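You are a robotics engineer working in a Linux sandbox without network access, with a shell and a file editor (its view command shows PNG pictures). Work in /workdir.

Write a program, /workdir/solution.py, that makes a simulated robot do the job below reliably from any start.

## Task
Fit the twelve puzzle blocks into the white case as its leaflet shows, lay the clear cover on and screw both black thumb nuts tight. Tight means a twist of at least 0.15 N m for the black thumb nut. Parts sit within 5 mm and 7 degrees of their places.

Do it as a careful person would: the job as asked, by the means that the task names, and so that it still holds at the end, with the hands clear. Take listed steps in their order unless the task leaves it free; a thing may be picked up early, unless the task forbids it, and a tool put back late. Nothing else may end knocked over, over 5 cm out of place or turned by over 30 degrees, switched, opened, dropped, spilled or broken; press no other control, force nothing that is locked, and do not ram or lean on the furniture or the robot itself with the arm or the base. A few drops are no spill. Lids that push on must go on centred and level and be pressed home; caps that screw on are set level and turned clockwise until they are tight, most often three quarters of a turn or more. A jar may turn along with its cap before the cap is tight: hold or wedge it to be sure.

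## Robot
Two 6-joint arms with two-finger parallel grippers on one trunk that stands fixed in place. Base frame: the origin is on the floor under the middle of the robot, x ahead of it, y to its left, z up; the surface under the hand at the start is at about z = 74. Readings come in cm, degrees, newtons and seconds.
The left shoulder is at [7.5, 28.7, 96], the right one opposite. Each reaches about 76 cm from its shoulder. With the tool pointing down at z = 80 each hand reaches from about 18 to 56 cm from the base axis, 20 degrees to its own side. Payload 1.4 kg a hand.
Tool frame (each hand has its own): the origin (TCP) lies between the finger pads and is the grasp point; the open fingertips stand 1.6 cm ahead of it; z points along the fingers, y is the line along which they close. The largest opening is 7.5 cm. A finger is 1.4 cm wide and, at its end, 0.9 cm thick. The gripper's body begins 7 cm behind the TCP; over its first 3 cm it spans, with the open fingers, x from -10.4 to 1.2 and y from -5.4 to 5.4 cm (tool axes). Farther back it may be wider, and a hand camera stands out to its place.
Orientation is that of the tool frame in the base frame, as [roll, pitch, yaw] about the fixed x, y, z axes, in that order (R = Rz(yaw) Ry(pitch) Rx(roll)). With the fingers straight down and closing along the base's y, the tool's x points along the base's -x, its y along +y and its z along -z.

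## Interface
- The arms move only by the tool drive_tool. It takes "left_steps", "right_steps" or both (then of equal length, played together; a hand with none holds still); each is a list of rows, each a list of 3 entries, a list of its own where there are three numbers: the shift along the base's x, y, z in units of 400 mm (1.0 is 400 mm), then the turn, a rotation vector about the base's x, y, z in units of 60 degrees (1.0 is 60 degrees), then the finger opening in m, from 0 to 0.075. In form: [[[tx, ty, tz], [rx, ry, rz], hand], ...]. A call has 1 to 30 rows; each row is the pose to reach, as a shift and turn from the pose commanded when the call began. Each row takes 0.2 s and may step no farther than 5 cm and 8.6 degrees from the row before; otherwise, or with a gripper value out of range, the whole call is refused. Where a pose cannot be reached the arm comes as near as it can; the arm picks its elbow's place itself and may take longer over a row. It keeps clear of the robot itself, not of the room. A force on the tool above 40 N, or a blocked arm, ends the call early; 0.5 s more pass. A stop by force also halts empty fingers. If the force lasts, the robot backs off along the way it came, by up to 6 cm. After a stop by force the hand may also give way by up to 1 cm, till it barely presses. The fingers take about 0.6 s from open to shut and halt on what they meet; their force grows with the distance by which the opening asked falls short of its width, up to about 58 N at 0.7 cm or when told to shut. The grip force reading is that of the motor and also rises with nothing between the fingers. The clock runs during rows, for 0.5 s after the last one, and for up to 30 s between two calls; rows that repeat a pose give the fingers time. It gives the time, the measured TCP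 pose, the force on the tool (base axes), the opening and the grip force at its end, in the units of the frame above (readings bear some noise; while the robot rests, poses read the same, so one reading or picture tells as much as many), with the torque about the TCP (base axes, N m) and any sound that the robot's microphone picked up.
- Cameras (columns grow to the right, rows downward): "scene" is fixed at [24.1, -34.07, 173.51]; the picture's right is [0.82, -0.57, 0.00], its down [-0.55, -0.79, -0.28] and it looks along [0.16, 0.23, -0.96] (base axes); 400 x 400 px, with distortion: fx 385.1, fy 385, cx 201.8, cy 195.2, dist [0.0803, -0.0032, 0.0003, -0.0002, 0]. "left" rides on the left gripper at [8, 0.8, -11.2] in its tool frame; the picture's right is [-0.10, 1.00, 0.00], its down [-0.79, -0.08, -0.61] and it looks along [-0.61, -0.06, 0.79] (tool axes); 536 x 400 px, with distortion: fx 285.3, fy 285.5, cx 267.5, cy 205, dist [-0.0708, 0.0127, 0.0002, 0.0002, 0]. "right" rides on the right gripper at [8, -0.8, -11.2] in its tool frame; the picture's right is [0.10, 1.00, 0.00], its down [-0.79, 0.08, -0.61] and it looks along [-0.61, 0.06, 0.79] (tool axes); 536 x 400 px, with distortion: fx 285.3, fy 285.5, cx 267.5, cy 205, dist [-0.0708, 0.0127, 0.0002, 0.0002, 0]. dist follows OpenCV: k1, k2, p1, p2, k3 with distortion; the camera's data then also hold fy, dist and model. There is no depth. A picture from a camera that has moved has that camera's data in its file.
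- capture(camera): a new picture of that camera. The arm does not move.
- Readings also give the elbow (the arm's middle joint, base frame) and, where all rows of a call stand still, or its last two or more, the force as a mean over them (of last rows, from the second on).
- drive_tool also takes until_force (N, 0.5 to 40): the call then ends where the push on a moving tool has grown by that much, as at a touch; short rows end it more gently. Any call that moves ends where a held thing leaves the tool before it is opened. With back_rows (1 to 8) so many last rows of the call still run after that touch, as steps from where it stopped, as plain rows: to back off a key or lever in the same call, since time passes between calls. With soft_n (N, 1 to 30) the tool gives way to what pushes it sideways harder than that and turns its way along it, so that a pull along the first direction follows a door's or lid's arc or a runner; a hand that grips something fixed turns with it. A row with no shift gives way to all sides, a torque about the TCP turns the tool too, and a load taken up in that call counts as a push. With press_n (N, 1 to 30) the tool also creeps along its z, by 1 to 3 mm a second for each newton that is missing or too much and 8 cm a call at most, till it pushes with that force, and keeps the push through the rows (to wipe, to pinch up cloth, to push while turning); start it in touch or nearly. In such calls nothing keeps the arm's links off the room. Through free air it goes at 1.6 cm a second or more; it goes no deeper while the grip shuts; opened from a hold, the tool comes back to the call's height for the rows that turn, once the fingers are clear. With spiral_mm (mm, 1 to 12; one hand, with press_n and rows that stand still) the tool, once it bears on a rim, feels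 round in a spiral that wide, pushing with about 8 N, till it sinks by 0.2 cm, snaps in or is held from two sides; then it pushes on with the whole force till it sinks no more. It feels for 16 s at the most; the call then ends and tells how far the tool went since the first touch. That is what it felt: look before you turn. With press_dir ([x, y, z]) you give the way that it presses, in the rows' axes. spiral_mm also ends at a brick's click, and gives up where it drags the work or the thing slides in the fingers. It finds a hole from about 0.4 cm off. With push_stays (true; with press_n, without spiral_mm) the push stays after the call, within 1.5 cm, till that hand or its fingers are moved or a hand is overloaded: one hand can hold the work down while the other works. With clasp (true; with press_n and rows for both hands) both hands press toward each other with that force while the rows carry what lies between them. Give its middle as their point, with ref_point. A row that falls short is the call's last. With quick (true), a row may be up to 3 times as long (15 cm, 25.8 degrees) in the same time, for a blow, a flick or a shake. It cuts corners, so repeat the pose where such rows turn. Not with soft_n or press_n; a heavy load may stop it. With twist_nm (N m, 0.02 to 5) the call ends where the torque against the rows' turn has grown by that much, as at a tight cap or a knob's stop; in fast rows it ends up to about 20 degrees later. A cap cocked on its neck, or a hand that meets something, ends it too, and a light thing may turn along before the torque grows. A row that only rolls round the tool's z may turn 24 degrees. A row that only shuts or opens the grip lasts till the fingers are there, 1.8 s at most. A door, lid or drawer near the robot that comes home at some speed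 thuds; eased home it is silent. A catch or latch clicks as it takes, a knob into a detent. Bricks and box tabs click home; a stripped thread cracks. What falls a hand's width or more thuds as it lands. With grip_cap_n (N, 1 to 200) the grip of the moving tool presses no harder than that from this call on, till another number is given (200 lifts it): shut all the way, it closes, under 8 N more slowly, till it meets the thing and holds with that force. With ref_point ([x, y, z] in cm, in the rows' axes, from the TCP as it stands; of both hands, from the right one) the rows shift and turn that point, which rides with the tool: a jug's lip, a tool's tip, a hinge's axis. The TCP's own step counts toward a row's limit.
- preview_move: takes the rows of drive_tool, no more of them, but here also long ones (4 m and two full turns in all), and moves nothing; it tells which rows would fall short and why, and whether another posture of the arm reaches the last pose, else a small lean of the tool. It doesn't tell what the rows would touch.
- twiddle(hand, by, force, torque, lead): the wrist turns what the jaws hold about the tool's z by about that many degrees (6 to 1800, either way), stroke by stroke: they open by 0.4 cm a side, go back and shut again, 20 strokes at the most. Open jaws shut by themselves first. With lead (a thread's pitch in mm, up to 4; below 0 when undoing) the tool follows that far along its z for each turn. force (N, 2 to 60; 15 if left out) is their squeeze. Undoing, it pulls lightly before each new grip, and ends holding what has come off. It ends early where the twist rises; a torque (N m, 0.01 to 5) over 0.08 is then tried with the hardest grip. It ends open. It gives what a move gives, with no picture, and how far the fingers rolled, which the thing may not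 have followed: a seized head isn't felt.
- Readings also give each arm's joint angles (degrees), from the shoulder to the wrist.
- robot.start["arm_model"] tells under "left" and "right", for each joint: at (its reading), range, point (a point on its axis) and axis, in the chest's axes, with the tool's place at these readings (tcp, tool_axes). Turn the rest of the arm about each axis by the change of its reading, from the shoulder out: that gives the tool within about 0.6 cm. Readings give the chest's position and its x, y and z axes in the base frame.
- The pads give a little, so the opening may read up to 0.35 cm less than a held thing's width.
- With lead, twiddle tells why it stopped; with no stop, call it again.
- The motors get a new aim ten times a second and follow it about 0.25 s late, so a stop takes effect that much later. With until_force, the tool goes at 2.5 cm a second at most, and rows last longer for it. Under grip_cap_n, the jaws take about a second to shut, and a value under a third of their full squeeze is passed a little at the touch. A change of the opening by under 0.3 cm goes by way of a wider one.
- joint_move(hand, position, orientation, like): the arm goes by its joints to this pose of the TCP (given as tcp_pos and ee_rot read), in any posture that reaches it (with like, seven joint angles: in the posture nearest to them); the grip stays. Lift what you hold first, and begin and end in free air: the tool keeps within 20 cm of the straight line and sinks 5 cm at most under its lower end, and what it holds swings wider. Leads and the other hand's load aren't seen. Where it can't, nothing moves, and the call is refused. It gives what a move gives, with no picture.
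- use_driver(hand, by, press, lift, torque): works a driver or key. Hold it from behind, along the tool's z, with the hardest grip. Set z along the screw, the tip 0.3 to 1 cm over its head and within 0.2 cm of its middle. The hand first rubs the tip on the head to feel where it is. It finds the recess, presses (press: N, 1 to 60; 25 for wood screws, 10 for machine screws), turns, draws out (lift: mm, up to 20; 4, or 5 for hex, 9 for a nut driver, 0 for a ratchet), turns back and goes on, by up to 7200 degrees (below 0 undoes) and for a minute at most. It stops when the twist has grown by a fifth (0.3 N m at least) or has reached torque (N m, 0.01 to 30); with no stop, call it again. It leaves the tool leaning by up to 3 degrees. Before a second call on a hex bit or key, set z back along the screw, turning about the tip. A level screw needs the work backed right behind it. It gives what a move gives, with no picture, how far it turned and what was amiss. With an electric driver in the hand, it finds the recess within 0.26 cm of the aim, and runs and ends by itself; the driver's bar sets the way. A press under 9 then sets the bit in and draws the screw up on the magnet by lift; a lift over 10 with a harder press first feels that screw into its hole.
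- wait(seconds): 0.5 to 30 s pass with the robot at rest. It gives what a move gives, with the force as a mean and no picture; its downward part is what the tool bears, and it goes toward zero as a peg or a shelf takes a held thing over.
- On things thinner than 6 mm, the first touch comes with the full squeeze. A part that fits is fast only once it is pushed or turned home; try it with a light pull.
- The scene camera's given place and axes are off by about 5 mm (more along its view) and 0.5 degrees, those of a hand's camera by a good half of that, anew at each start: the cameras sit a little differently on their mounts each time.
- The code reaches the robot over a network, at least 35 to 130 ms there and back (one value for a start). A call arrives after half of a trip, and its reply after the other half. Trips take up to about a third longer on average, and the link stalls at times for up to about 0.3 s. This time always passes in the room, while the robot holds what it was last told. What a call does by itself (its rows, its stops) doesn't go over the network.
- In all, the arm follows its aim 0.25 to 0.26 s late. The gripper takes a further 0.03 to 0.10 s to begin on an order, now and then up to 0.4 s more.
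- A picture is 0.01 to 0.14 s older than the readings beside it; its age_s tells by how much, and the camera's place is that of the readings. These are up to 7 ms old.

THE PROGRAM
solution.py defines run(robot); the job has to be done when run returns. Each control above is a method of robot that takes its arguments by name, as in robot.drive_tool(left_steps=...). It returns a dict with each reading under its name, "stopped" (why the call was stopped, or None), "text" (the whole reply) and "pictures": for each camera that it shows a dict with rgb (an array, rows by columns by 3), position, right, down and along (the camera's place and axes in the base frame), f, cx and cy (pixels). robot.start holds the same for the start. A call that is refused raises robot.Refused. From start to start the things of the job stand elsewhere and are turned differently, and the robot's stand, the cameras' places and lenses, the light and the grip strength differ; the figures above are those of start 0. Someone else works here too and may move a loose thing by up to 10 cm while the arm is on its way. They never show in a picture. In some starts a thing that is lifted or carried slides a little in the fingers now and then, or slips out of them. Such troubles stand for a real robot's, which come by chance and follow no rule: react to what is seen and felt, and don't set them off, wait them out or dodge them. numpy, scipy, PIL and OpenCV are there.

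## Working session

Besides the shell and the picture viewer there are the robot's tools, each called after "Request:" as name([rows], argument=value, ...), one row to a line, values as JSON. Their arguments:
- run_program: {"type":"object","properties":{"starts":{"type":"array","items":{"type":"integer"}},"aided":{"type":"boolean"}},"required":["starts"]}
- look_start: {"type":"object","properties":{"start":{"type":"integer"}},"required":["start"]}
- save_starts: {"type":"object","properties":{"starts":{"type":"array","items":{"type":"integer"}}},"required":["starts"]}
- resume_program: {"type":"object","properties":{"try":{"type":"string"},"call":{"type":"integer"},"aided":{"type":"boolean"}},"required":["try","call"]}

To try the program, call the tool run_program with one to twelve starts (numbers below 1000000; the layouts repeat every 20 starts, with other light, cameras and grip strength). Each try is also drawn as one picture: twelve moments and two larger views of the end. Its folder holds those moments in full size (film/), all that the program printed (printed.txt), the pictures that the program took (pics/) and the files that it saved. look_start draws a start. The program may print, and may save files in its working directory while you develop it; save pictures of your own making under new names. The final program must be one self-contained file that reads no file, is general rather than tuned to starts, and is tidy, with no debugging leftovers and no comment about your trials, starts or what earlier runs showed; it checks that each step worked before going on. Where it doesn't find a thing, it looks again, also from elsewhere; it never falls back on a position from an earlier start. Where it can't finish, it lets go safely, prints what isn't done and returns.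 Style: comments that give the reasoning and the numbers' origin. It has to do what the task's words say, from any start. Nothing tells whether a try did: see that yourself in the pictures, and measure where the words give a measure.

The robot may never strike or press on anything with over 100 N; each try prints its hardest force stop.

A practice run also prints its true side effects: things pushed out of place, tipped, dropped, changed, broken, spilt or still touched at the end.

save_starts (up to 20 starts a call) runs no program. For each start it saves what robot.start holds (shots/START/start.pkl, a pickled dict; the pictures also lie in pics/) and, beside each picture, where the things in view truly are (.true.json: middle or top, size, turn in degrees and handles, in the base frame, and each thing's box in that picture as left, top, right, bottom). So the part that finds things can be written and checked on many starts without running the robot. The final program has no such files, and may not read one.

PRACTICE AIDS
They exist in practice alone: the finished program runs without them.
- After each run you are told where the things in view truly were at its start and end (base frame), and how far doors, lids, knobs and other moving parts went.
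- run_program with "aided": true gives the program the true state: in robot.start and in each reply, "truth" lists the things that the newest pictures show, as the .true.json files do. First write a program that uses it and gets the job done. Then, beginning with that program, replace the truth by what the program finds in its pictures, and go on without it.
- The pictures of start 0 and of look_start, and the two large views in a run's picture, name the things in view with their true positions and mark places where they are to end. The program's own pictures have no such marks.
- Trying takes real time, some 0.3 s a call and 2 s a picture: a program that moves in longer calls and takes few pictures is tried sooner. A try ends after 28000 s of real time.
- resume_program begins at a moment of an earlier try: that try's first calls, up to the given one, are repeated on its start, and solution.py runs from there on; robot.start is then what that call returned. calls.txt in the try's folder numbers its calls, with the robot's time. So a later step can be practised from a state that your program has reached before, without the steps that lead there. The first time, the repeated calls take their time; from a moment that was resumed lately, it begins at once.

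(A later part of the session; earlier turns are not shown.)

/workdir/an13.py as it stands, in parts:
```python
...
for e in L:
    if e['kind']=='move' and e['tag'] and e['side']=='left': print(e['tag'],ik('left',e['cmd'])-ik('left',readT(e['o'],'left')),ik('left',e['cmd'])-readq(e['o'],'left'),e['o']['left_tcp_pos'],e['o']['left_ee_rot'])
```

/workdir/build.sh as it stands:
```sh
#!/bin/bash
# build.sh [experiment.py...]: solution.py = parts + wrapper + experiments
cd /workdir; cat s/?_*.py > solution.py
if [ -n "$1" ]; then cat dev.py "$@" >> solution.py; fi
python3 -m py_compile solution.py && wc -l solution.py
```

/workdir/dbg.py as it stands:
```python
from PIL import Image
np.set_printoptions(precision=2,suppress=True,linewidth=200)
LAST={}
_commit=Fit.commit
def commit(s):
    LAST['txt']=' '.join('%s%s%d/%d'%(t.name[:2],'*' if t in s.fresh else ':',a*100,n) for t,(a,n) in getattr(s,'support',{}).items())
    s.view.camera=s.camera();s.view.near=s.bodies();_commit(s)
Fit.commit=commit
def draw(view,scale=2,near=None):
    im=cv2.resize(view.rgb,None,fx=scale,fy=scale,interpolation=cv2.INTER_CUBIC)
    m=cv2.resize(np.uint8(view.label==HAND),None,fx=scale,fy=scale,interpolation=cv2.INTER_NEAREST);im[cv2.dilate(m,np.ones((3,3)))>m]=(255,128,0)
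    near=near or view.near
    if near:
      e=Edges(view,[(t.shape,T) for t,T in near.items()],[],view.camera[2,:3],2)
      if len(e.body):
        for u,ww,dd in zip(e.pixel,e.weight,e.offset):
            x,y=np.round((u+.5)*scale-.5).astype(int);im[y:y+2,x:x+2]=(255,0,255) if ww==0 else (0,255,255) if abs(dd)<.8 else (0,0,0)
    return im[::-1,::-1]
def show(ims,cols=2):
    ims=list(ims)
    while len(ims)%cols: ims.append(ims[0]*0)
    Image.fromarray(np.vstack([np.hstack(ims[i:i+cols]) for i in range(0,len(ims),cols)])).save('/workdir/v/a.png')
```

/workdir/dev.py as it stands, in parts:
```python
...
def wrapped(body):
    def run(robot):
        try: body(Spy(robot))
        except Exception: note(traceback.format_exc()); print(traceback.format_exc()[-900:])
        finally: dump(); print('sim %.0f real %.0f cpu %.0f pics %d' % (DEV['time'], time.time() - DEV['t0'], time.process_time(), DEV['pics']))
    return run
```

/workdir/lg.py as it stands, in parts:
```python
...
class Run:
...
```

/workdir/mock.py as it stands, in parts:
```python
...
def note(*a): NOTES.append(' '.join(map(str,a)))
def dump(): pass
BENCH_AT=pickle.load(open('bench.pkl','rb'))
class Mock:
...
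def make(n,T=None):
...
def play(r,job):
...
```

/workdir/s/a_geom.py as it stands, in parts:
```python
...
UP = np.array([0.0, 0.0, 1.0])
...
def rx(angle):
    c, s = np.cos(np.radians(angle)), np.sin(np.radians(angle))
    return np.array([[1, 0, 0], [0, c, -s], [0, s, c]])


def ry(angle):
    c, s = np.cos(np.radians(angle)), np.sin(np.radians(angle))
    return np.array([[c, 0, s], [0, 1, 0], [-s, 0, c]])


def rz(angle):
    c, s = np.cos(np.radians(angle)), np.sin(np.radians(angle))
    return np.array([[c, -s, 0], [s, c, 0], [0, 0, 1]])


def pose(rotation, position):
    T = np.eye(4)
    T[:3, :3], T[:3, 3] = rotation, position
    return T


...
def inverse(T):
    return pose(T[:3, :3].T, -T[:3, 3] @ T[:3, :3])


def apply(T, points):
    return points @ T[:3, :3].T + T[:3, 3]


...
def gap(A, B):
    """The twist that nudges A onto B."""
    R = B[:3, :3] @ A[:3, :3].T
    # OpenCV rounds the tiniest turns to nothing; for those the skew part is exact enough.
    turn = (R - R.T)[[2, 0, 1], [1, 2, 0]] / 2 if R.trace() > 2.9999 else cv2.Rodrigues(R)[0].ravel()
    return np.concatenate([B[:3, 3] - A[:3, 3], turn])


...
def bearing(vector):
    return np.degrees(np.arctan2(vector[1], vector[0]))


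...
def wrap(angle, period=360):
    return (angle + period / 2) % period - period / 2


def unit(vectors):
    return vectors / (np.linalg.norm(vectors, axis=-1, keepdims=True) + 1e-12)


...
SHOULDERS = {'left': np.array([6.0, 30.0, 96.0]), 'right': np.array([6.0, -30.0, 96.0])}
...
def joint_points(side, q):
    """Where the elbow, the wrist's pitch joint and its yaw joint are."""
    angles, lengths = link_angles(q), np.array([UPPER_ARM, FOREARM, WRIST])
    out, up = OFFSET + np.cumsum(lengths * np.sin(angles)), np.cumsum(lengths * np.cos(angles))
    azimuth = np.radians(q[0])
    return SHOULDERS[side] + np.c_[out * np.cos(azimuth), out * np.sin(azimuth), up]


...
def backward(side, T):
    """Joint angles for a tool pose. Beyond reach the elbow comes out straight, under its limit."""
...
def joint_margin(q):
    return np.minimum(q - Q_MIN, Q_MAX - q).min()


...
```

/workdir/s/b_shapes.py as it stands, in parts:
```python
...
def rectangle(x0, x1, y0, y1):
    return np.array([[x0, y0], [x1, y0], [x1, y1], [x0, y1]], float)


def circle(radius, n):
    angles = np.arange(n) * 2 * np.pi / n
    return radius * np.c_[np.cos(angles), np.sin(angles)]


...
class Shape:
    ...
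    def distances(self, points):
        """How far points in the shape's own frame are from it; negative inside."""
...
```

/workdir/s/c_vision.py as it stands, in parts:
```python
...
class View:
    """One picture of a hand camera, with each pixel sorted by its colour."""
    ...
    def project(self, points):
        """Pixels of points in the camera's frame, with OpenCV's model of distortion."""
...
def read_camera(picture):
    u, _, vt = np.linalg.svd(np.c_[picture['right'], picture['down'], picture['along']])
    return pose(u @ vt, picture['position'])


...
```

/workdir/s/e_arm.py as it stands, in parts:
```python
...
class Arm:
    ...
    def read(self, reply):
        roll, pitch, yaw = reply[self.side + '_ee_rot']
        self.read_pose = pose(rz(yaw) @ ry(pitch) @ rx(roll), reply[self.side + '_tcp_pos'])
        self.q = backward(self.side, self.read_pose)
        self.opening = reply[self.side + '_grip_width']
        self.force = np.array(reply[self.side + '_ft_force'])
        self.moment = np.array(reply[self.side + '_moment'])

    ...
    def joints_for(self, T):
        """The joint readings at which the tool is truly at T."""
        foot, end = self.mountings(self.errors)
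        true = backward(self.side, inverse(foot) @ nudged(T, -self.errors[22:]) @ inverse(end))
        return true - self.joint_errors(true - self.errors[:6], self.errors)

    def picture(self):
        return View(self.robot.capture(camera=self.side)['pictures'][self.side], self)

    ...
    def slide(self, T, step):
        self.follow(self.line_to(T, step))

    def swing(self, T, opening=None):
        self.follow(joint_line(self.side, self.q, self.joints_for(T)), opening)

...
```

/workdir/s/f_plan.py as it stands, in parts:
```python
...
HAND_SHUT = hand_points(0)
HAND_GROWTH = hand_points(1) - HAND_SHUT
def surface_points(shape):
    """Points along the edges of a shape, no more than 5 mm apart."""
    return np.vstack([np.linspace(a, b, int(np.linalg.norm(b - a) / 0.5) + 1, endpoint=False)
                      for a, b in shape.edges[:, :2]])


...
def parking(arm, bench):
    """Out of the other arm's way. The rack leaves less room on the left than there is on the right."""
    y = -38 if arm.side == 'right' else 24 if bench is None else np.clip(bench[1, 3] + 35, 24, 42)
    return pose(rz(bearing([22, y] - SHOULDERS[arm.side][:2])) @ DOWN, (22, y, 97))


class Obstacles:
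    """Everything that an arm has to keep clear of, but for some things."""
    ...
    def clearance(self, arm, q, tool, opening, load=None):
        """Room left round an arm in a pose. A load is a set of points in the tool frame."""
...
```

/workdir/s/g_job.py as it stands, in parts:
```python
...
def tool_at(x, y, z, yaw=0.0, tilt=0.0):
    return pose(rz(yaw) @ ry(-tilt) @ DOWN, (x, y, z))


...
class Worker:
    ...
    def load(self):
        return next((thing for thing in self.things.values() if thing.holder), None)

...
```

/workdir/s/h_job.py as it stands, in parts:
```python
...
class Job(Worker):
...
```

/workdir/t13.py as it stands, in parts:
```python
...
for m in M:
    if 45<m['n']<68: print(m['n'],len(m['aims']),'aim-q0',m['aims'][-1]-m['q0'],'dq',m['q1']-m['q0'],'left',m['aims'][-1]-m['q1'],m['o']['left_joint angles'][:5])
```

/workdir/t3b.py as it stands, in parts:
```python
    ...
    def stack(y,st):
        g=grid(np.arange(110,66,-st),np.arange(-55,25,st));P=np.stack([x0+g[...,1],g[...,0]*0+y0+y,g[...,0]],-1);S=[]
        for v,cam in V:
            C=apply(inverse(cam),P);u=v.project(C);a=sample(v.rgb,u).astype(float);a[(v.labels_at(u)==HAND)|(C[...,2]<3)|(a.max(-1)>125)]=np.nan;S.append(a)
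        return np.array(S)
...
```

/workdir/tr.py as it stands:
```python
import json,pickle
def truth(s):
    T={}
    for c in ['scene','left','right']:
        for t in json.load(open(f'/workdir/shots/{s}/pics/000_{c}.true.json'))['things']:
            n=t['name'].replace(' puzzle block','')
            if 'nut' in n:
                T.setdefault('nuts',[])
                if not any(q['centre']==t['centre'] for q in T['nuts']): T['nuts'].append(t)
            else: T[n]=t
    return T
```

View /workdir/runs/014_start9/film.png

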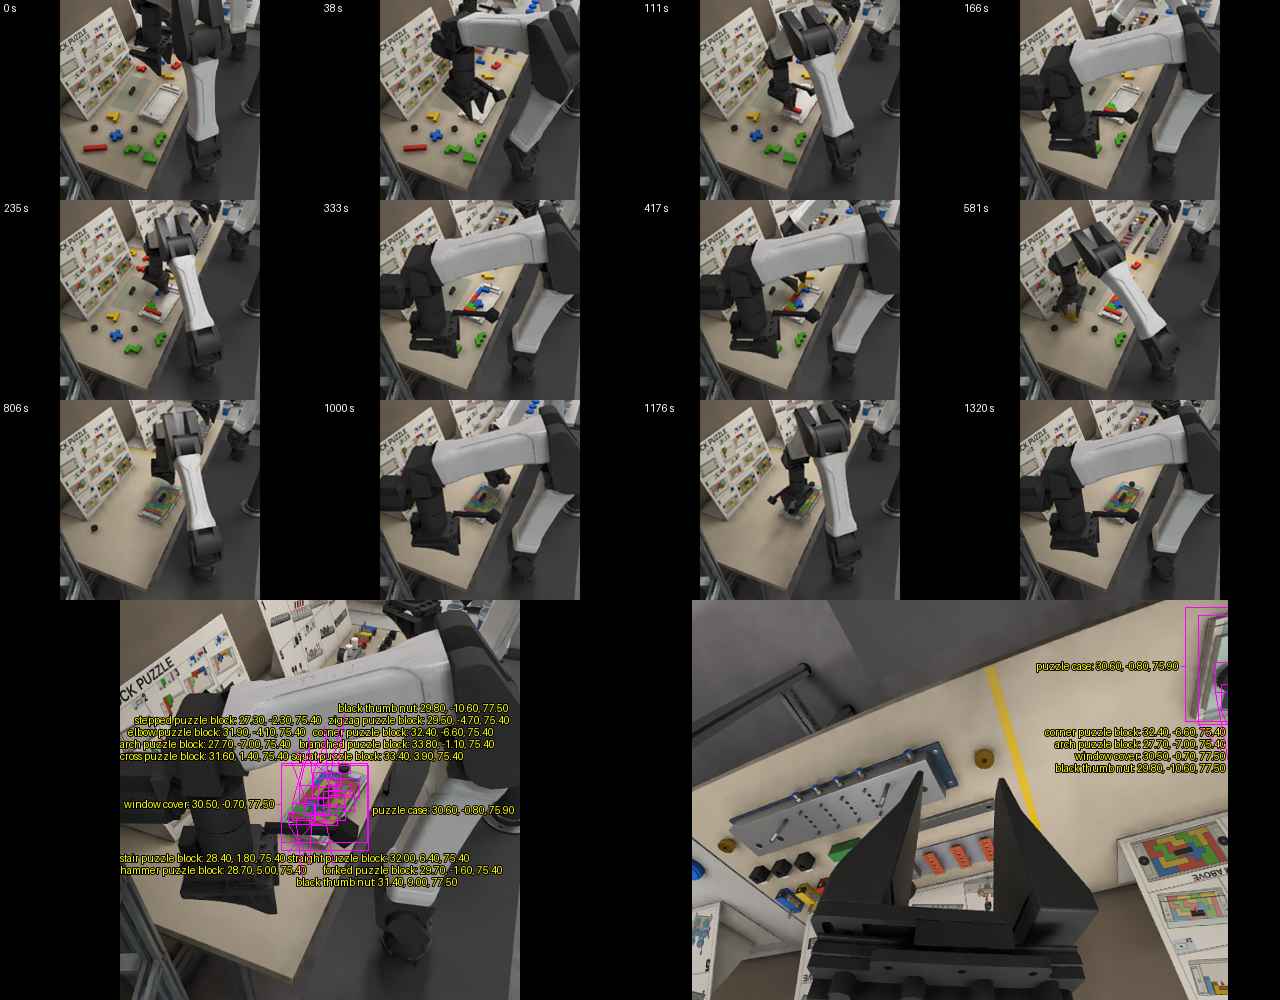

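```bash
cd /workdir; export OMP_NUM_THREADS=1; python3 - <<'E'
from lg import *
np.set_printoptions(precision=1,suppress=True,linewidth=200)
r=Run('014_9')
for c in r.calls:
    if c['n'] in (354,355,356,358): 
        o=c['o'];print(c['n'],c['name'],o['text'][:420].replace('\n',' | '),o.get('left_tcp_pos'),o.get('left_ee_rot'),o.get('left_joint angles'),o.get('right_tcp_pos'))
from tr import truth
B=pickle.load(open('bench.pkl','rb'))
for n in range(20):
    T=truth(n);o=[]
    L=[(k,t) for k,t in T.items() if k!='nuts']+[('nut',t) for t in T['nuts']]
    for k,t in L:
        p=np.array(t['centre'][:2]);d=[p-S[:2] for S in SHOULDERS.values()];d=min(d,key=np.linalg.norm)
        if np.linalg.norm(d)>59 or np.linalg.norm(d)<23: o.append('%s %.0f(%.0f,%.0f y%d)'%(k[:8],np.linalg.norm(d),*p,wrap(t['yaw']-bearing(d),180)))
    print(n,np.round(B[n]),o)
E
```

```text
354 capture taken None None None None
355 drive_tool time: 681.7 | left_tcp_pos: [22.8, 36.57, 96.86] | left_ee_rot: [-178.8, 1.3, -157.2] | left_ft_force: [0.7, 0.6, 0.2] | left_moment: [0.01, -0.03, -0.03] | left_grip_width: 5.17 | left_grip_force: 0.0 | left_joint angles: [-22.5, -11.6, 0.0, 117.4, 72.9, 88.8, 0.3] | left_elbow: [3.12, 28.44, 122.15] | right_tcp_pos: [21.49, -37.85, 96.82] | right_ee_rot: [-178.9, -2.6, 153.3] | right_ft_force: [1.4, -0.3, 0.8] | right_moment: [0.05, 0.01, [22.8, 36.57, 96.86] [-178.8, 1.3, -157.2] [-22.5, -11.6, 0.0, 117.4, 72.9, 88.8, 0.3] [21.49, -37.85, 96.82]
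356 drive_tool time: 687.4 | left_tcp_pos: [24.9, 18.74, 82.46] | left_ee_rot: [177.9, 2.5, 57.9] | left_ft_force: [-0.3, 0.5, 0.5] | left_moment: [-0.01, 0.02, 0.04] | left_grip_width: 4.47 | left_grip_force: 0.0 | left_joint angles: [40.5, -0.9, 0.0, 143.2, 35.2, 87.8, -81.5] | left_elbow: [7.37, 28.93, 122.33] | left hand out of reach, approached as far as the arm can: row 25 (row 25: the arm would meet the robot's body; short by 0.7 cm and 4.0 d [24.9, 18.74, 82.46] [177.9, 2.5, 57.9] [40.5, -0.9, 0.0, 143.2, 35.2, 87.8, -81.5] [21.47, -37.85, 96.82]
358 drive_tool time: 689.0 | left_tcp_pos: [24.73, 18.48, 82.34] | left_ee_rot: [178.0, 2.0, 56.9] | left_ft_force: [-0.1, -1.0, 0.0] | left_moment: [0.0, 0.0, 0.03] | left_grip_width: 4.47 | left_grip_force: 0.0 | left_joint angles: [41.8, -0.5, 0.0, 143.3, 34.9, 88.4, -81.3] | left_elbow: [7.19, 28.91, 122.44] | left hand out of reach, approached as far as the arm can: row 1 (row 1: the arm would meet the robot's body; short by 0.7 cm and 4.0 degr [24.73, 18.48, 82.34] [178.0, 2.0, 56.9] [41.8, -0.5, 0.0, 143.3, 34.9, 88.4, -81.3] [21.47, -37.85, 96.81]
0 [65. -6. -5.] ['cross 62(68,21 y1)']
1 [61. -6. -5.] ['stair 63(68,24 y67)']
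2 [58.  4.  5.] []
3 [63.  5.  6.] ['straight 64(70,32 y58)', 'elbow 63(69,-25 y-85)']
4 [65. -5. -4.] ['straight 66(72,21 y87)']
5 [64. -4. -4.] ['arch 64(70,-34 y-32)', 'hammer 61(67,26 y51)']
6 [ 54. -11.  -9.] ['arch 19(25,-33 y73)']
7 [59. -7. -4.] ['hammer 61(66,24 y-18)']
8 [59.  8. 11.] ['straight 62(68,37 y37)']
9 [54. -0.  1.] ['squat 18(24,26 y-66)', 'stair 21(24,18 y-15)']
10 [59.  4.  5.] ['nut 61(66,37 y0)']
11 [62.  1.  2.] ['straight 64(70,30 y-46)', 'elbow 69(75,-26 y84)']
12 [65.  4.  5.] ['straight 61(67,37 y-79)']
13 [64.  9. 10.] ['corner 66(71,-19 y-84)', 'nut 62(68,36 y67)']
14 [60.  5.  6.] []
15 [66.  4.  5.] ['straight 67(72,31 y-21)', 'elbow 62(67,-26 y83)']
16 [63.  4.  5.] ['nut 65(71,31 y-36)']
17 [64. 10. 11.] ['branched 64(69,-19 y-61)', 'cross 62(67,37 y-84)']
18 [57. -1. -0.] ['stair 22(28,31 y-14)']
19 [ 64. -11.  -9.] ['straight 65(69,17 y42)']
```

```bash
cd /workdir; export OMP_NUM_THREADS=1; cat > t18.py <<'E'
from mock import *
import mock
_route=Obstacles.route
seen=0
def route(s,arm,goal,opening,load):
    global seen
    r=_route(s,arm,goal,opening,load)
    if r is None and seen<2:
        seen+=1
        pts=None if load is None else apply(load.local,surface_points(load.shape))
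        print(' fail',arm.side,load and load.name,'from',arm.pose[:3,3],arm.q.round(),'to',goal[:3,3],arm.joints_for(goal).round(),'rooms %.2f %.2f'%(s.clearance(arm,arm.q,arm.pose,opening,pts),s.clearance(arm,arm.joints_for(goal),goal,opening,pts)))
        B=s.bodies
        for q,T in ((arm.q,arm.pose),(arm.joints_for(goal),goal)):
            hand=HAND_SHUT+opening*HAND_GROWTH;o=[]
            for (shape,P) in B[:4]:
                d=shape.distances(apply(inverse(P)@T,hand[:,:3]))-hand[:,3];o.append('%.1f@%s'%(d.min(),hand[d.argmin(),:3].round()))
            print('   ',o)
        if seen==2: raise SystemExit
    return r
Obstacles.route=route
for n in map(int,sys.argv[1:]):
    seen=1;r,job=make(n);print(n)
    try: play(r,job)
    except SystemExit: pass
E
(python3 t18.py 2 3 6 7 > /tmp/a.txt &); python3 t18.py 12 13 14 15 10; cat /tmp/a.txt
```

```text
12
13
14
15
10
2
3
6
7
```

```bash
cd /workdir; export OMP_NUM_THREADS=1; sed -i 's/^        seen+=1$/        seen+=1;sys.stdout=sys.__stdout__/' t18.py
(python3 t18.py 2 3 6 7 > /tmp/a.txt &); python3 t18.py 12 13 14 15 10; cat /tmp/a.txt
```

```text
12
 fail left None from [22.   40.1  97.33] [ 32.  -8. 114.  75.   0.  -0.] to [62.75 36.09 81.2 ] [  6.  71.  31.  56.  -4. -10.] rooms 0.88 2.00
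    ['41.1@[-10.  -5.  -7.]', '81.6@[-2. -6. -6.]', '0.9@[-10.   5.  -7.]', '59.3@[  8.   0. -12.]']
    ['5.1@[-6. -6. -6.]', '61.5@[ 1. -6. -6.]', '7.8@[-10.   5.  -7.]', '66.2@[  8.   0. -12.]']
13
 fail right None from [ 22.   -38.    97.33] [-27. -11. 116.  75.  -0.  -0.] to [ 68.21 -19.37  81.07] [ 9. 64. 52. 22. -4. -5.] rooms 2.00 0.92
    ['45.6@[-10.   5.  -7.]', '38.6@[-10.   5.  -7.]', '14.5@[-1.  5.  2.]', '60.8@[  8.   0. -12.]']
    ['0.9@[-10.   5.  -7.]', '1.3@[-4. -6. -6.]', '5.6@[ 1. -5.  2.]', '62.3@[ -4.   0. -17.]']
14
 fail left None from [22.   40.8  97.33] [ 34.  -8. 113.  74.   0.   0.] to [57.54 32.99 81.18] [  4.  65.  43.  62.  -5. -26.] rooms 0.71 2.00
    ['37.3@[-10.  -5.  -7.]', '79.2@[ 1. -6. -6.]', '0.7@[-10.   5.  -7.]', '59.8@[  8.   0. -12.]']
    ['2.4@[-4. -6. -6.]', '58.0@[ 1. -6. -6.]', '7.4@[-10.  -5.  -7.]', '60.5@[  8.   0. -12.]']
15
 fail left None from [22.   39.9  97.33] [ 32.  -9. 114.  75.   0.   0.] to [50.16 33.85 81.1 ] [  7.  56.  61.  63.  -0. -22.] rooms 0.94 2.00
    ['42.0@[-10.  -5.  -7.]', '83.3@[-4. -5. -6.]', '0.9@[-10.   5.  -7.]', '59.1@[  8.   0. -12.]']
    ['11.4@[-10.  -5.  -7.]', '63.5@[ 1. -5. -7.]', '7.3@[-10.   5.  -7.]', '59.9@[  8.   0. -12.]']
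10
 fail left None from [22.   40.   97.33] [ 32.  -9. 114.  75.  -0.   0.] to [65.39 36.6  80.91] [ 6. 64. 48. 36. -0. -1.] rooms 0.91 2.00
    ['36.1@[-10.  -5.  -7.]', '79.7@[ 1. -5. -7.]', '0.9@[-10.   5.  -7.]', '59.2@[  8.   0. -12.]']
    ['4.9@[ 1. -5. -7.]', '62.7@[  1.  -5. -10.]', '2.9@[-10.  -5.  -7.]', '69.1@[  8.   0. -12.]']
2
 fail left None from [22.   39.6  97.33] [ 31.  -9. 114.  75.   0.   0.] to [51.87 32.07 81.1 ] [  4.  61.  51.  68.  -0. -17.] rooms 1.02 2.00
    ['35.3@[-10.  -5.  -7.]', '78.2@[ 1. -6. -6.]', '1.0@[-10.   5.  -7.]', '58.9@[  8.   0. -12.]']
    ['3.5@[-6. -6. -6.]', '59.0@[ 1. -6. -6.]', '9.7@[-10.  -5.  -7.]', '59.8@[  8.   0. -12.]']
3
 fail left None from [22.   40.5  97.33] [ 33.  -8. 114.  74.   0.   0.] to [68.14 33.55 81.07] [ 8. 68. 44. 32. 24. 29.] rooms 0.78 1.11
    ['39.6@[-10.  -5.  -7.]', '80.6@[ 1. -6. -6.]', '0.8@[-10.   5.  -7.]', '59.6@[  8.   0. -12.]']
    ['1.1@[-10.  -5.  -7.]', '58.9@[-10.  -5.  -7.]', '4.6@[-10.   5.  -7.]', '71.4@[-6. -6. -6.]']
6
 fail left None from [22.   25.8  97.33] [-15. -14. 118.  76.  -0.  -0.] to [53.76 23.16 81.1 ] [-13.  54.  64.  62.  -0.  93.] rooms 2.00 2.00
    ['31.8@[-10.  -5.  -7.]', '71.9@[-10.  -5.  -7.]', '5.5@[ 1.  5. -7.]', '47.2@[-8. -5. -7.]']
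    ['2.1@[-10.   5.  -7.]', '58.0@[-10.   5.  -7.]', '2.5@[  8.   0. -12.]', '50.8@[-10.  -5. -10.]']
7
 fail left I from [60.18 30.54 79.76] [ 1. 59. 58. 41.  2.  4.] to [45.7  24.33 79.13] [-5. 38. 98. 42. 22. 85.] rooms 2.00 2.00
    ['9.7@[-10.  -5.  -7.]', '66.0@[-10.  -5.  -7.]', '5.4@[  1.   5. -10.]', '64.0@[  8.   0. -12.]']
    ['11.5@[-10.   5.  -7.]', '60.0@[-10.   5.  -7.]', '2.0@[  8.   0. -12.]', '50.9@[-10.  -5.  -7.]']
```

```bash
cd /workdir; export OMP_NUM_THREADS=1; cat > x/e7.py <<'E'
def body(robot):
    job = Job(robot); L, R = job.arms
    for a in job.arms: a.slide(parking(a, None), 3)
    # the right camera looks at the left hand from the side
    L.swing(tool_at(40, 8, 92, 0, 0), 0)
    for eye, along in (((36, -22, 100), (0, 1, -0.05)),):
        z = unit(np.array(along, float)); x = unit(np.cross(z, UP)); y = np.cross(z, x)
        T = pose(np.c_[x, y, z], eye) @ inverse(R.mount)
        note('q', R.joints_for(T)); R.swing(T, 7.5); R.picture()
    L.swing(tool_at(40, 8, 92, 90, 0), 0); R.picture()
    L.swing(tool_at(40, 8, 92, -90, 0), 0); R.picture()
    R.swing(parking(R, None)); L.swing(parking(L, None))
    rs = np.random.default_rng(0); out = []
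    while len(out) < 500:
        T = tool_at(rs.uniform(14, 30), rs.uniform(-8, 44), rs.uniform(76, 92), rs.uniform(-150, 110), rs.choice([0, 0, -12, 12]))
        if joint_margin(backward('left', T)) < 2: continue
        g = gap(L.commanded, T)
        try: o = robot.preview_move(left_steps=[[(g[:3] / 40).tolist(), (np.degrees(g[3:]) / 60).tolist(), 0.045]])
        except robot.Refused as e: note('refused', e); continue
        out.append((T, o['text']))
    pickle.dump(out, open('prev.pkl', 'wb'))
run = wrapped(body)
E
./build.sh x/e7.py
```

```text
2109 solution.py
```

Request:
run_program(starts=[0])

```text
start 0: the program ran to its end; ended at 7 s after 5 calls; force stops 0; side effects: none; picture: runs/015_start0/film.png
truly, at the start (base frame, cm): puzzle case middle [42.4, -3.0, 75.9], turned -90.0 degrees; straight puzzle block middle [34.3, 18.0, 74.9], turned -169.0 degrees; squat puzzle block middle [50.6, 23.9, 74.9], turned 44.0 degrees; branched puzzle block middle [60.0, -23.0, 74.9], turned -90.0 degrees; corner puzzle block middle [52.9, -25.6, 74.9], turned -140.0 degrees; elbow puzzle block middle [63.6, -32.2, 74.9], turned 55.0 degrees; cross puzzle block middle [67.7, 21.1, 74.9], turned -7.0 degrees; forked puzzle block middle [43.6, -26.0, 74.9], turned -97.0 degrees; zigzag puzzle block middle [57.5, 10.5, 74.9], turned 19.0 degrees; arch puzzle block middle [45.6, -36.4, 74.9], turned 175.0 degrees; hammer puzzle block middle [40.4, 16.0, 74.9], turned -91.0 degrees; stair puzzle block middle [36.2, 27.3, 74.9], turned 60.0 degrees; stepped puzzle block middle [36.7, -34.7, 74.9], turned 168.0 degrees; window cover middle [56.5, -6.0, 75.1], turned -90.0 degrees; black thumb nut middle [33.6, 10.8, 74.7], turned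 175.0 degrees; black thumb nut middle [59.9, 19.2, 74.7], turned -135.0 degrees
truly, at the end (base frame, cm): puzzle case middle [42.4, -3.0, 75.9], turned -90.0 degrees; straight puzzle block middle [34.3, 18.0, 74.9], turned -169.0 degrees; branched puzzle block middle [60.0, -23.0, 74.9], turned -90.0 degrees; corner puzzle block middle [52.9, -25.6, 74.9], turned -140.0 degrees; elbow puzzle block middle [63.6, -32.2, 74.9], turned 55.0 degrees; cross puzzle block middle [67.7, 21.1, 74.9], turned -7.0 degrees; forked puzzle block middle [43.6, -26.0, 74.9], turned -97.0 degrees; zigzag puzzle block middle [57.5, 10.5, 74.9], turned 19.0 degrees; arch puzzle block middle [45.6, -36.4, 74.9], turned 175.0 degrees; hammer puzzle block middle [40.4, 16.0, 74.9], turned -91.0 degrees; stair puzzle block middle [36.2, 27.3, 74.9], turned 60.0 degrees; stepped puzzle block middle [36.7, -34.7, 74.9], turned 168.0 degrees; window cover middle [56.5, -6.0, 75.1], turned -90.0 degrees; black thumb nut middle [33.6, 10.8, 74.7], turned 175.0 degrees; black thumb nut middle [59.9, 19.2, 74.7], turned -135.0 degrees; brass thumb nut middle [41.5, -43.5, 74.7], turned 0.0 degrees
Traceback (most recent call last):
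  File "solution.py", line 2084, in run
    try: body(Spy(robot))
         ~~~~^^^^^^^^^^^^
  File "solution.py", line 2096, in body
    note('q', R.joints_for(T)); R.swing(T, 7.5); R.picture()
                                ~~~~~~~^^^^^^^^
  File "solution.py", line 1227, in swing
    self.follow(joint_line(self.side, self.q, self.joints_for(T)), opening)
    ~~~~~~~~~~~^^^^^^^^^^^^^^^^^^^^^^^^^^^^^^^^^^^^^^^^^^^^^^^^^^^^^^^^^^^^
  File "solution.py", line 1214, in follow
    self.play([*path, path[-1]], opening, **options)
    ~~~~~~~~~^^^^^^^^^^^^^^^^^^^^^^^^^^^^^^^^^^^^^^^
  File "solution.py", line 1188, in play
    raise Trouble('the %s arm does not reach that far' % self.side)
<run_path>.Trouble: the right arm does not reach that far

sim 7 real 9 cpu 1 pics 2
```

```bash
cd /workdir; export OMP_NUM_THREADS=1; python3 - <<'E'
s=open('x/e7.py').read()
i=s.index("    L.swing(tool_at(40, 8, 92, 0, 0), 0)");j=s.index("    R.swing(parking(R, None))")
s=s[:i]+"""    L.swing(tool_at(40, 12, 86, 0, 0), 0)
    R.swing(tool_at(33, -7, 88, 80, 25), 7.5); R.picture()
    L.swing(tool_at(36, 18, 86, 70, 0), 0); R.picture()
    L.swing(tool_at(36, 12, 86, -90, 0), 0); R.picture()
"""+s[j:]
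open('x/e7.py','w').write(s)
E
./build.sh x/e7.py; python3 -c "
from lg import *
for s,T in (('right',tool_at(33,-7,88,80,25)),('left',tool_at(40,12,86,0,0)),('left',tool_at(36,18,86,70,0)),('left',tool_at(36,12,86,-90,0))): print(backward(s,T).round())"
```

```text
2106 solution.py
[ 37.  12. 115.  34. -17. -40.]
[-25.  38.  82.  60.  -0. -25.]
[-14.  17. 113.  50.  -0. -84.]
[-37.  27.  99.  54.  -0.  53.]
```

Request:
run_program(starts=[0])

```text
start 0: the program ran to its end; ended at 50 s after 513 calls; force stops 0; side effects: none; picture: runs/016_start0/film.png
truly, at the start (base frame, cm): puzzle case middle [42.4, -3.0, 75.9], turned -90.0 degrees; straight puzzle block middle [34.3, 18.0, 74.9], turned -169.0 degrees; squat puzzle block middle [50.6, 23.9, 74.9], turned 44.0 degrees; branched puzzle block middle [60.0, -23.0, 74.9], turned -90.0 degrees; corner puzzle block middle [52.9, -25.6, 74.9], turned -140.0 degrees; elbow puzzle block middle [63.6, -32.2, 74.9], turned 55.0 degrees; cross puzzle block middle [67.7, 21.1, 74.9], turned -7.0 degrees; forked puzzle block middle [43.6, -26.0, 74.9], turned -97.0 degrees; zigzag puzzle block middle [57.5, 10.5, 74.9], turned 19.0 degrees; arch puzzle block middle [45.6, -36.4, 74.9], turned 175.0 degrees; hammer puzzle block middle [40.4, 16.0, 74.9], turned -91.0 degrees; stair puzzle block middle [36.2, 27.3, 74.9], turned 60.0 degrees; stepped puzzle block middle [36.7, -34.7, 74.9], turned 168.0 degrees; window cover middle [56.5, -6.0, 75.1], turned -90.0 degrees; black thumb nut middle [33.6, 10.8, 74.7], turned 175.0 degrees; black thumb nut middle [59.9, 19.2, 74.7], turned -135.0 degrees
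truly, at the end (base frame, cm): puzzle case middle [42.4, -3.0, 75.9], turned -90.0 degrees; straight puzzle block middle [34.3, 18.0, 74.9], turned -169.0 degrees; squat puzzle block middle [50.6, 23.9, 74.9], turned 44.0 degrees; branched puzzle block middle [60.0, -23.0, 74.9], turned -90.0 degrees; corner puzzle block middle [52.9, -25.6, 74.9], turned -140.0 degrees; elbow puzzle block middle [63.6, -32.2, 74.9], turned 55.0 degrees; cross puzzle block middle [67.7, 21.1, 74.9], turned -7.0 degrees; forked puzzle block middle [43.6, -26.0, 74.9], turned -97.0 degrees; zigzag puzzle block middle [57.5, 10.5, 74.9], turned 19.0 degrees; arch puzzle block middle [45.6, -36.4, 74.9], turned 175.0 degrees; hammer puzzle block middle [40.4, 16.0, 74.9], turned -91.0 degrees; stair puzzle block middle [36.2, 27.3, 74.9], turned 60.0 degrees; stepped puzzle block middle [36.7, -34.7, 74.9], turned 168.0 degrees; window cover middle [56.5, -6.0, 75.1], turned -90.0 degrees; black thumb nut middle [33.6, 10.8, 74.7], turned 175.0 degrees; black thumb nut middle [59.9, 19.2, 74.7], turned -135.0 degrees
sim 31 real 171 cpu 2 pics 5
```

```bash
cd /workdir; export OMP_NUM_THREADS=1; python3 - <<'E'
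from lg import *
import collections,re
r=Run('016_0');ims=[]
def P(o,side):
    a,b,c=o[side+'_ee_rot'];return pose(rz(c)@ry(b)@rx(a),o[side+'_tcp_pos'])
for n in 3,4,5:
    p=r.picture(n);call=r.caps[n-1]['n'];o=[c for c in r.calls if c['n']<call and c['name']=='drive_tool'][-1]['o']
    class A: side='right';opening=7.5;told_mount=np.eye(4)
    v=View(p,A);cam=read_camera(p);T=inverse(cam)@P(o,'left')
    im=cv2.resize(p['rgb'][::-1,::-1].copy(),None,fx=2,fy=2,interpolation=cv2.INTER_CUBIC)
    im=np.uint8(255*(im/255.)**.6)
    for pt,col in (([0,0,1.6],(255,0,0)),([8,.8,-11.2],(255,0,0)),([1.2,5.4,-7],(0,255,0)),([1.2,-5.4,-7],(0,255,0)),([-10.4,5.4,-7],(0,255,0)),([-10.4,-5.4,-7],(0,255,0))):
        u=(v.size-v.project(apply(T,np.array(pt))))*2;cv2.circle(im,tuple(int(x) for x in u),3,col,-1)
    c=apply(T,np.array([8.5,0,-12]));u=(v.size-v.project(c))*2;cv2.circle(im,tuple(int(x) for x in u),int(2*285*4/c[2]),(255,255,0),1)
    ims.append(im[:560,150:900])
show(ims,2)
out=pickle.load(open(r.dir+'/prev.pkl','rb'))
print(collections.Counter(re.sub(r'[-\d.]+','#',t)[:150] for T,t in out).most_common(8))
E
```

```text
[('every row is in reach', 371), ("left hand would fall short: row # (row #: the arm would meet the robot's body; short by # cm and # degrees; no clear posture reaches the last pose fro", 126), ("left hand would fall short: row # (row #: the arm would meet the robot's body; short by # cm and # degrees; another posture of the arm reaches the las", 3)]
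```

View /workdir/v/a.png

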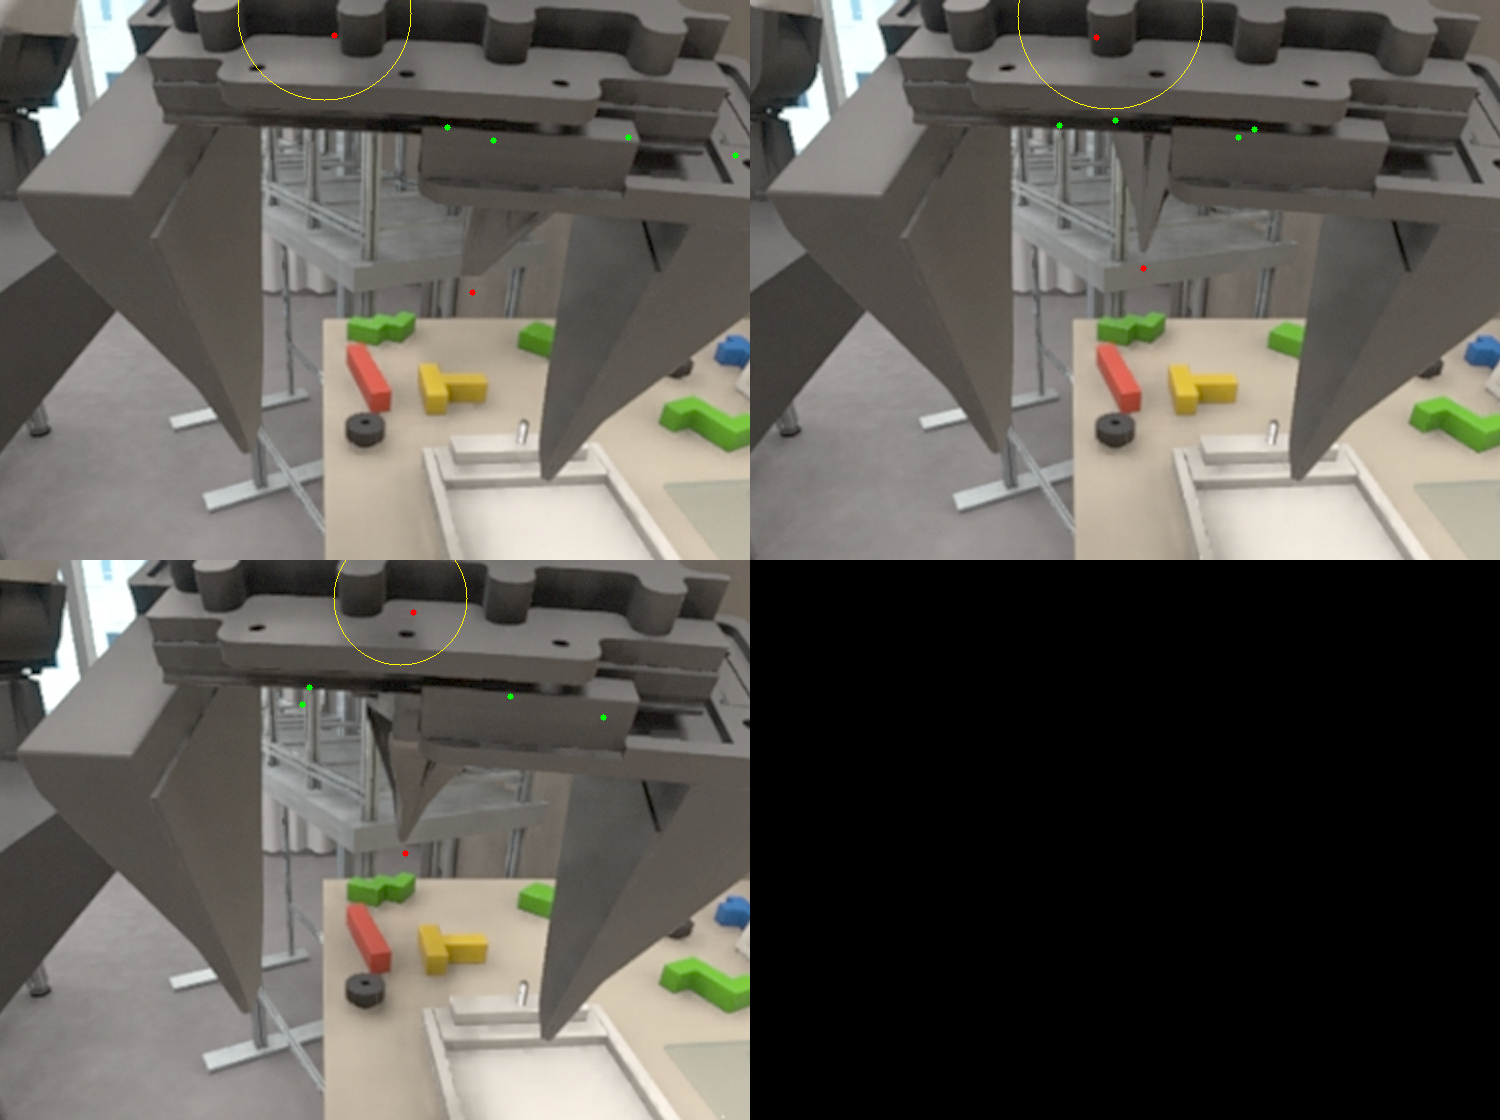

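```bash
cd /workdir; export OMP_NUM_THREADS=1; cat > t19.py <<'E'
from lg import *
np.set_printoptions(precision=1,suppress=True,linewidth=200)
out=pickle.load(open('runs/016_start0/prev.pkl','rb'))
bad=np.array(['short' in t for T,t in out]);print(bad.sum())
hand=HAND_SHUT+4.5*HAND_GROWTH
PT=[];
for T,t in out:
    q=backward('left',T);e,p,y=joint_points('left',q)
    PT.append(np.vstack([np.c_[apply(T,hand[:,:3]),hand[:,3]],np.c_[np.vstack([np.linspace(e,p,5),y]),np.full(6,5.)]]))
PT=np.array(PT)
def dist(x):
    X,Y,r,px,py,pr=x
    b=np.stack([PT[...,0]-X+r,np.abs(PT[...,1])-Y+r],-1);d=np.linalg.norm(np.maximum(b,0),axis=-1)+np.minimum(b.max(-1),0)-r
    d2=np.hypot(PT[...,0]-px,PT[...,1]-py)-pr;d2[:,-6:]=99
    return (np.minimum(d,d2)-PT[...,3]).min(1)
f=lambda x:np.log1p(np.exp(np.where(bad,1,-1)*dist(x)*2)).sum()
from scipy.optimize import minimize
for x0 in ([12,15,3,6,30,5],[14,12,8,0,30,8],[10,20,2,6,30,0]):
    r=minimize(f,x0,method='Nelder-Mead',options=dict(maxiter=700));d=dist(r.x);print(r.x,r.fun,'missed',np.sort(d[bad])[-8:],'false',np.sort(d[~bad])[:8])
im=np.full((900,700,3),255,np.uint8)
for (T,t),b in zip(out,bad):
    w=apply(T,np.array([-4.4,0,-10]));cv2.circle(im,(int(w[0]*15),int(800-w[1]*15)),3,(255,0,0) if b else (0,150,0),-1)
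for k in range(0,50,10): cv2.line(im,(k*15,0),(k*15,900),(200,200,200));cv2.line(im,(0,800-k*15),(700,800-k*15),(200,200,200))
show([im],1)
E
python3 t19.py
```

```text
129
[ 5.7 18.5 -4.9 -4.1 31.  15.2] 232.59001933244912 missed [1.9 2.4 2.5 2.6 2.9 3.  3.1 4. ] false [-5.3 -4.6 -3.8 -2.7 -2.5 -2.4 -2.2 -2.2]
[ 5.9 19.  -2.8 -0.  31.5 11.3] 234.52194027677052 missed [1.8 2.3 2.4 2.8 2.9 3.  3.  4.2] false [-5.4 -4.8 -4.  -2.8 -2.7 -2.6 -2.1 -1.8]
[ 5.9 20.5 -1.1 12.1 33.   0.3] 274.2419685011017 missed [2.7 2.7 2.8 2.9 2.9 3.3 3.7 5. ] false [-5.5 -4.8 -4.  -2.9 -2.6 -2.3 -2.  -2. ]
```

View /workdir/v/a.png

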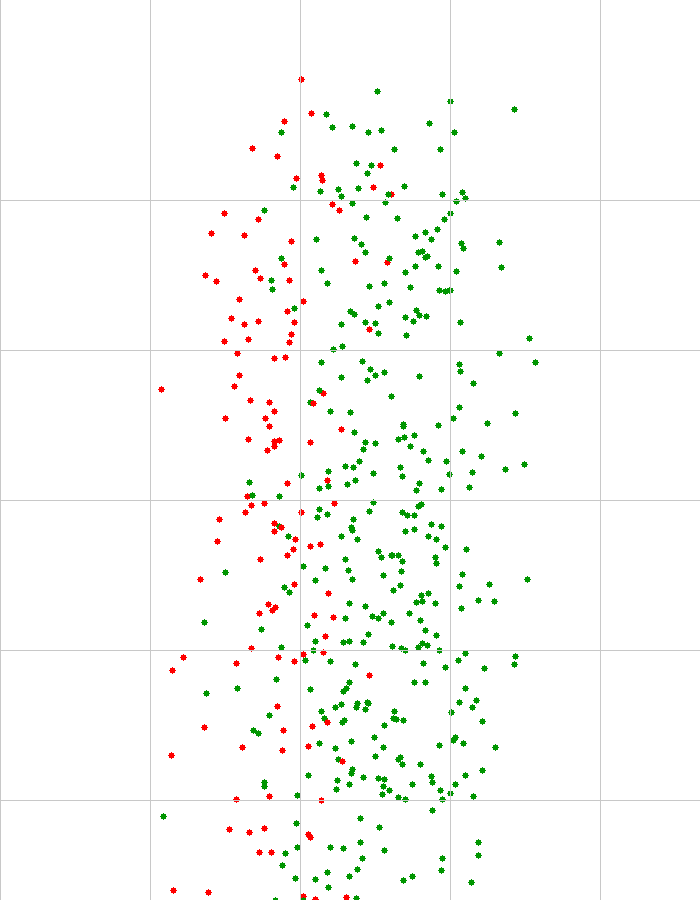

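```bash
cd /workdir; export OMP_NUM_THREADS=1; cat > t19.py <<'E'
from lg import *
np.set_printoptions(precision=1,suppress=True,linewidth=200)
out=pickle.load(open('runs/016_start0/prev.pkl','rb'))
bad=np.array(['short' in t for T,t in out]);Q=np.array([backward('left',T) for T,t in out]);Z=np.array([T[2,3] for T,t in out])
ims=[]
V=np.c_[Q,Z];N='az sh el wp wy roll z'.split()
for i,j in (2,3),(2,5),(3,5),(0,1),(2,1),(0,6):
    im=np.full((400,500,3),255,np.uint8);a,b=V[:,i],V[:,j]
    for x,y,k in zip(a,b,bad): cv2.circle(im,(int(10+480*(x-a.min())/np.ptp(a)),int(390-370*(y-b.min())/np.ptp(b))),3,(255,0,0) if k else (0,150,0),-1)
    cv2.putText(im,'%s %.0f..%.0f  vs %s %.0f..%.0f'%(N[i],a.min(),a.max(),N[j],b.min(),b.max()),(5,14),0,.5,(0,0,0));cv2.rectangle(im,(0,0),(499,399),(0,0,0));ims.append(im)
show(ims,3)
print([t for T,t in out if 'short' in t][:2])
E
python3 t19.py
```

```text
["left hand would fall short: row 1 (row 1: the arm would meet the robot's body; short by 4.7 cm and 22.0 degrees; no clear posture reaches the last pose from here; it does with the tool turned by [3.0, 15.0, 0.0] degrees about the base axes)", "left hand would fall short: row 1 (row 1: the arm would meet the robot's body; short by 5.4 cm and 22.0 degrees; no clear posture reaches the last pose from here)"]
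```

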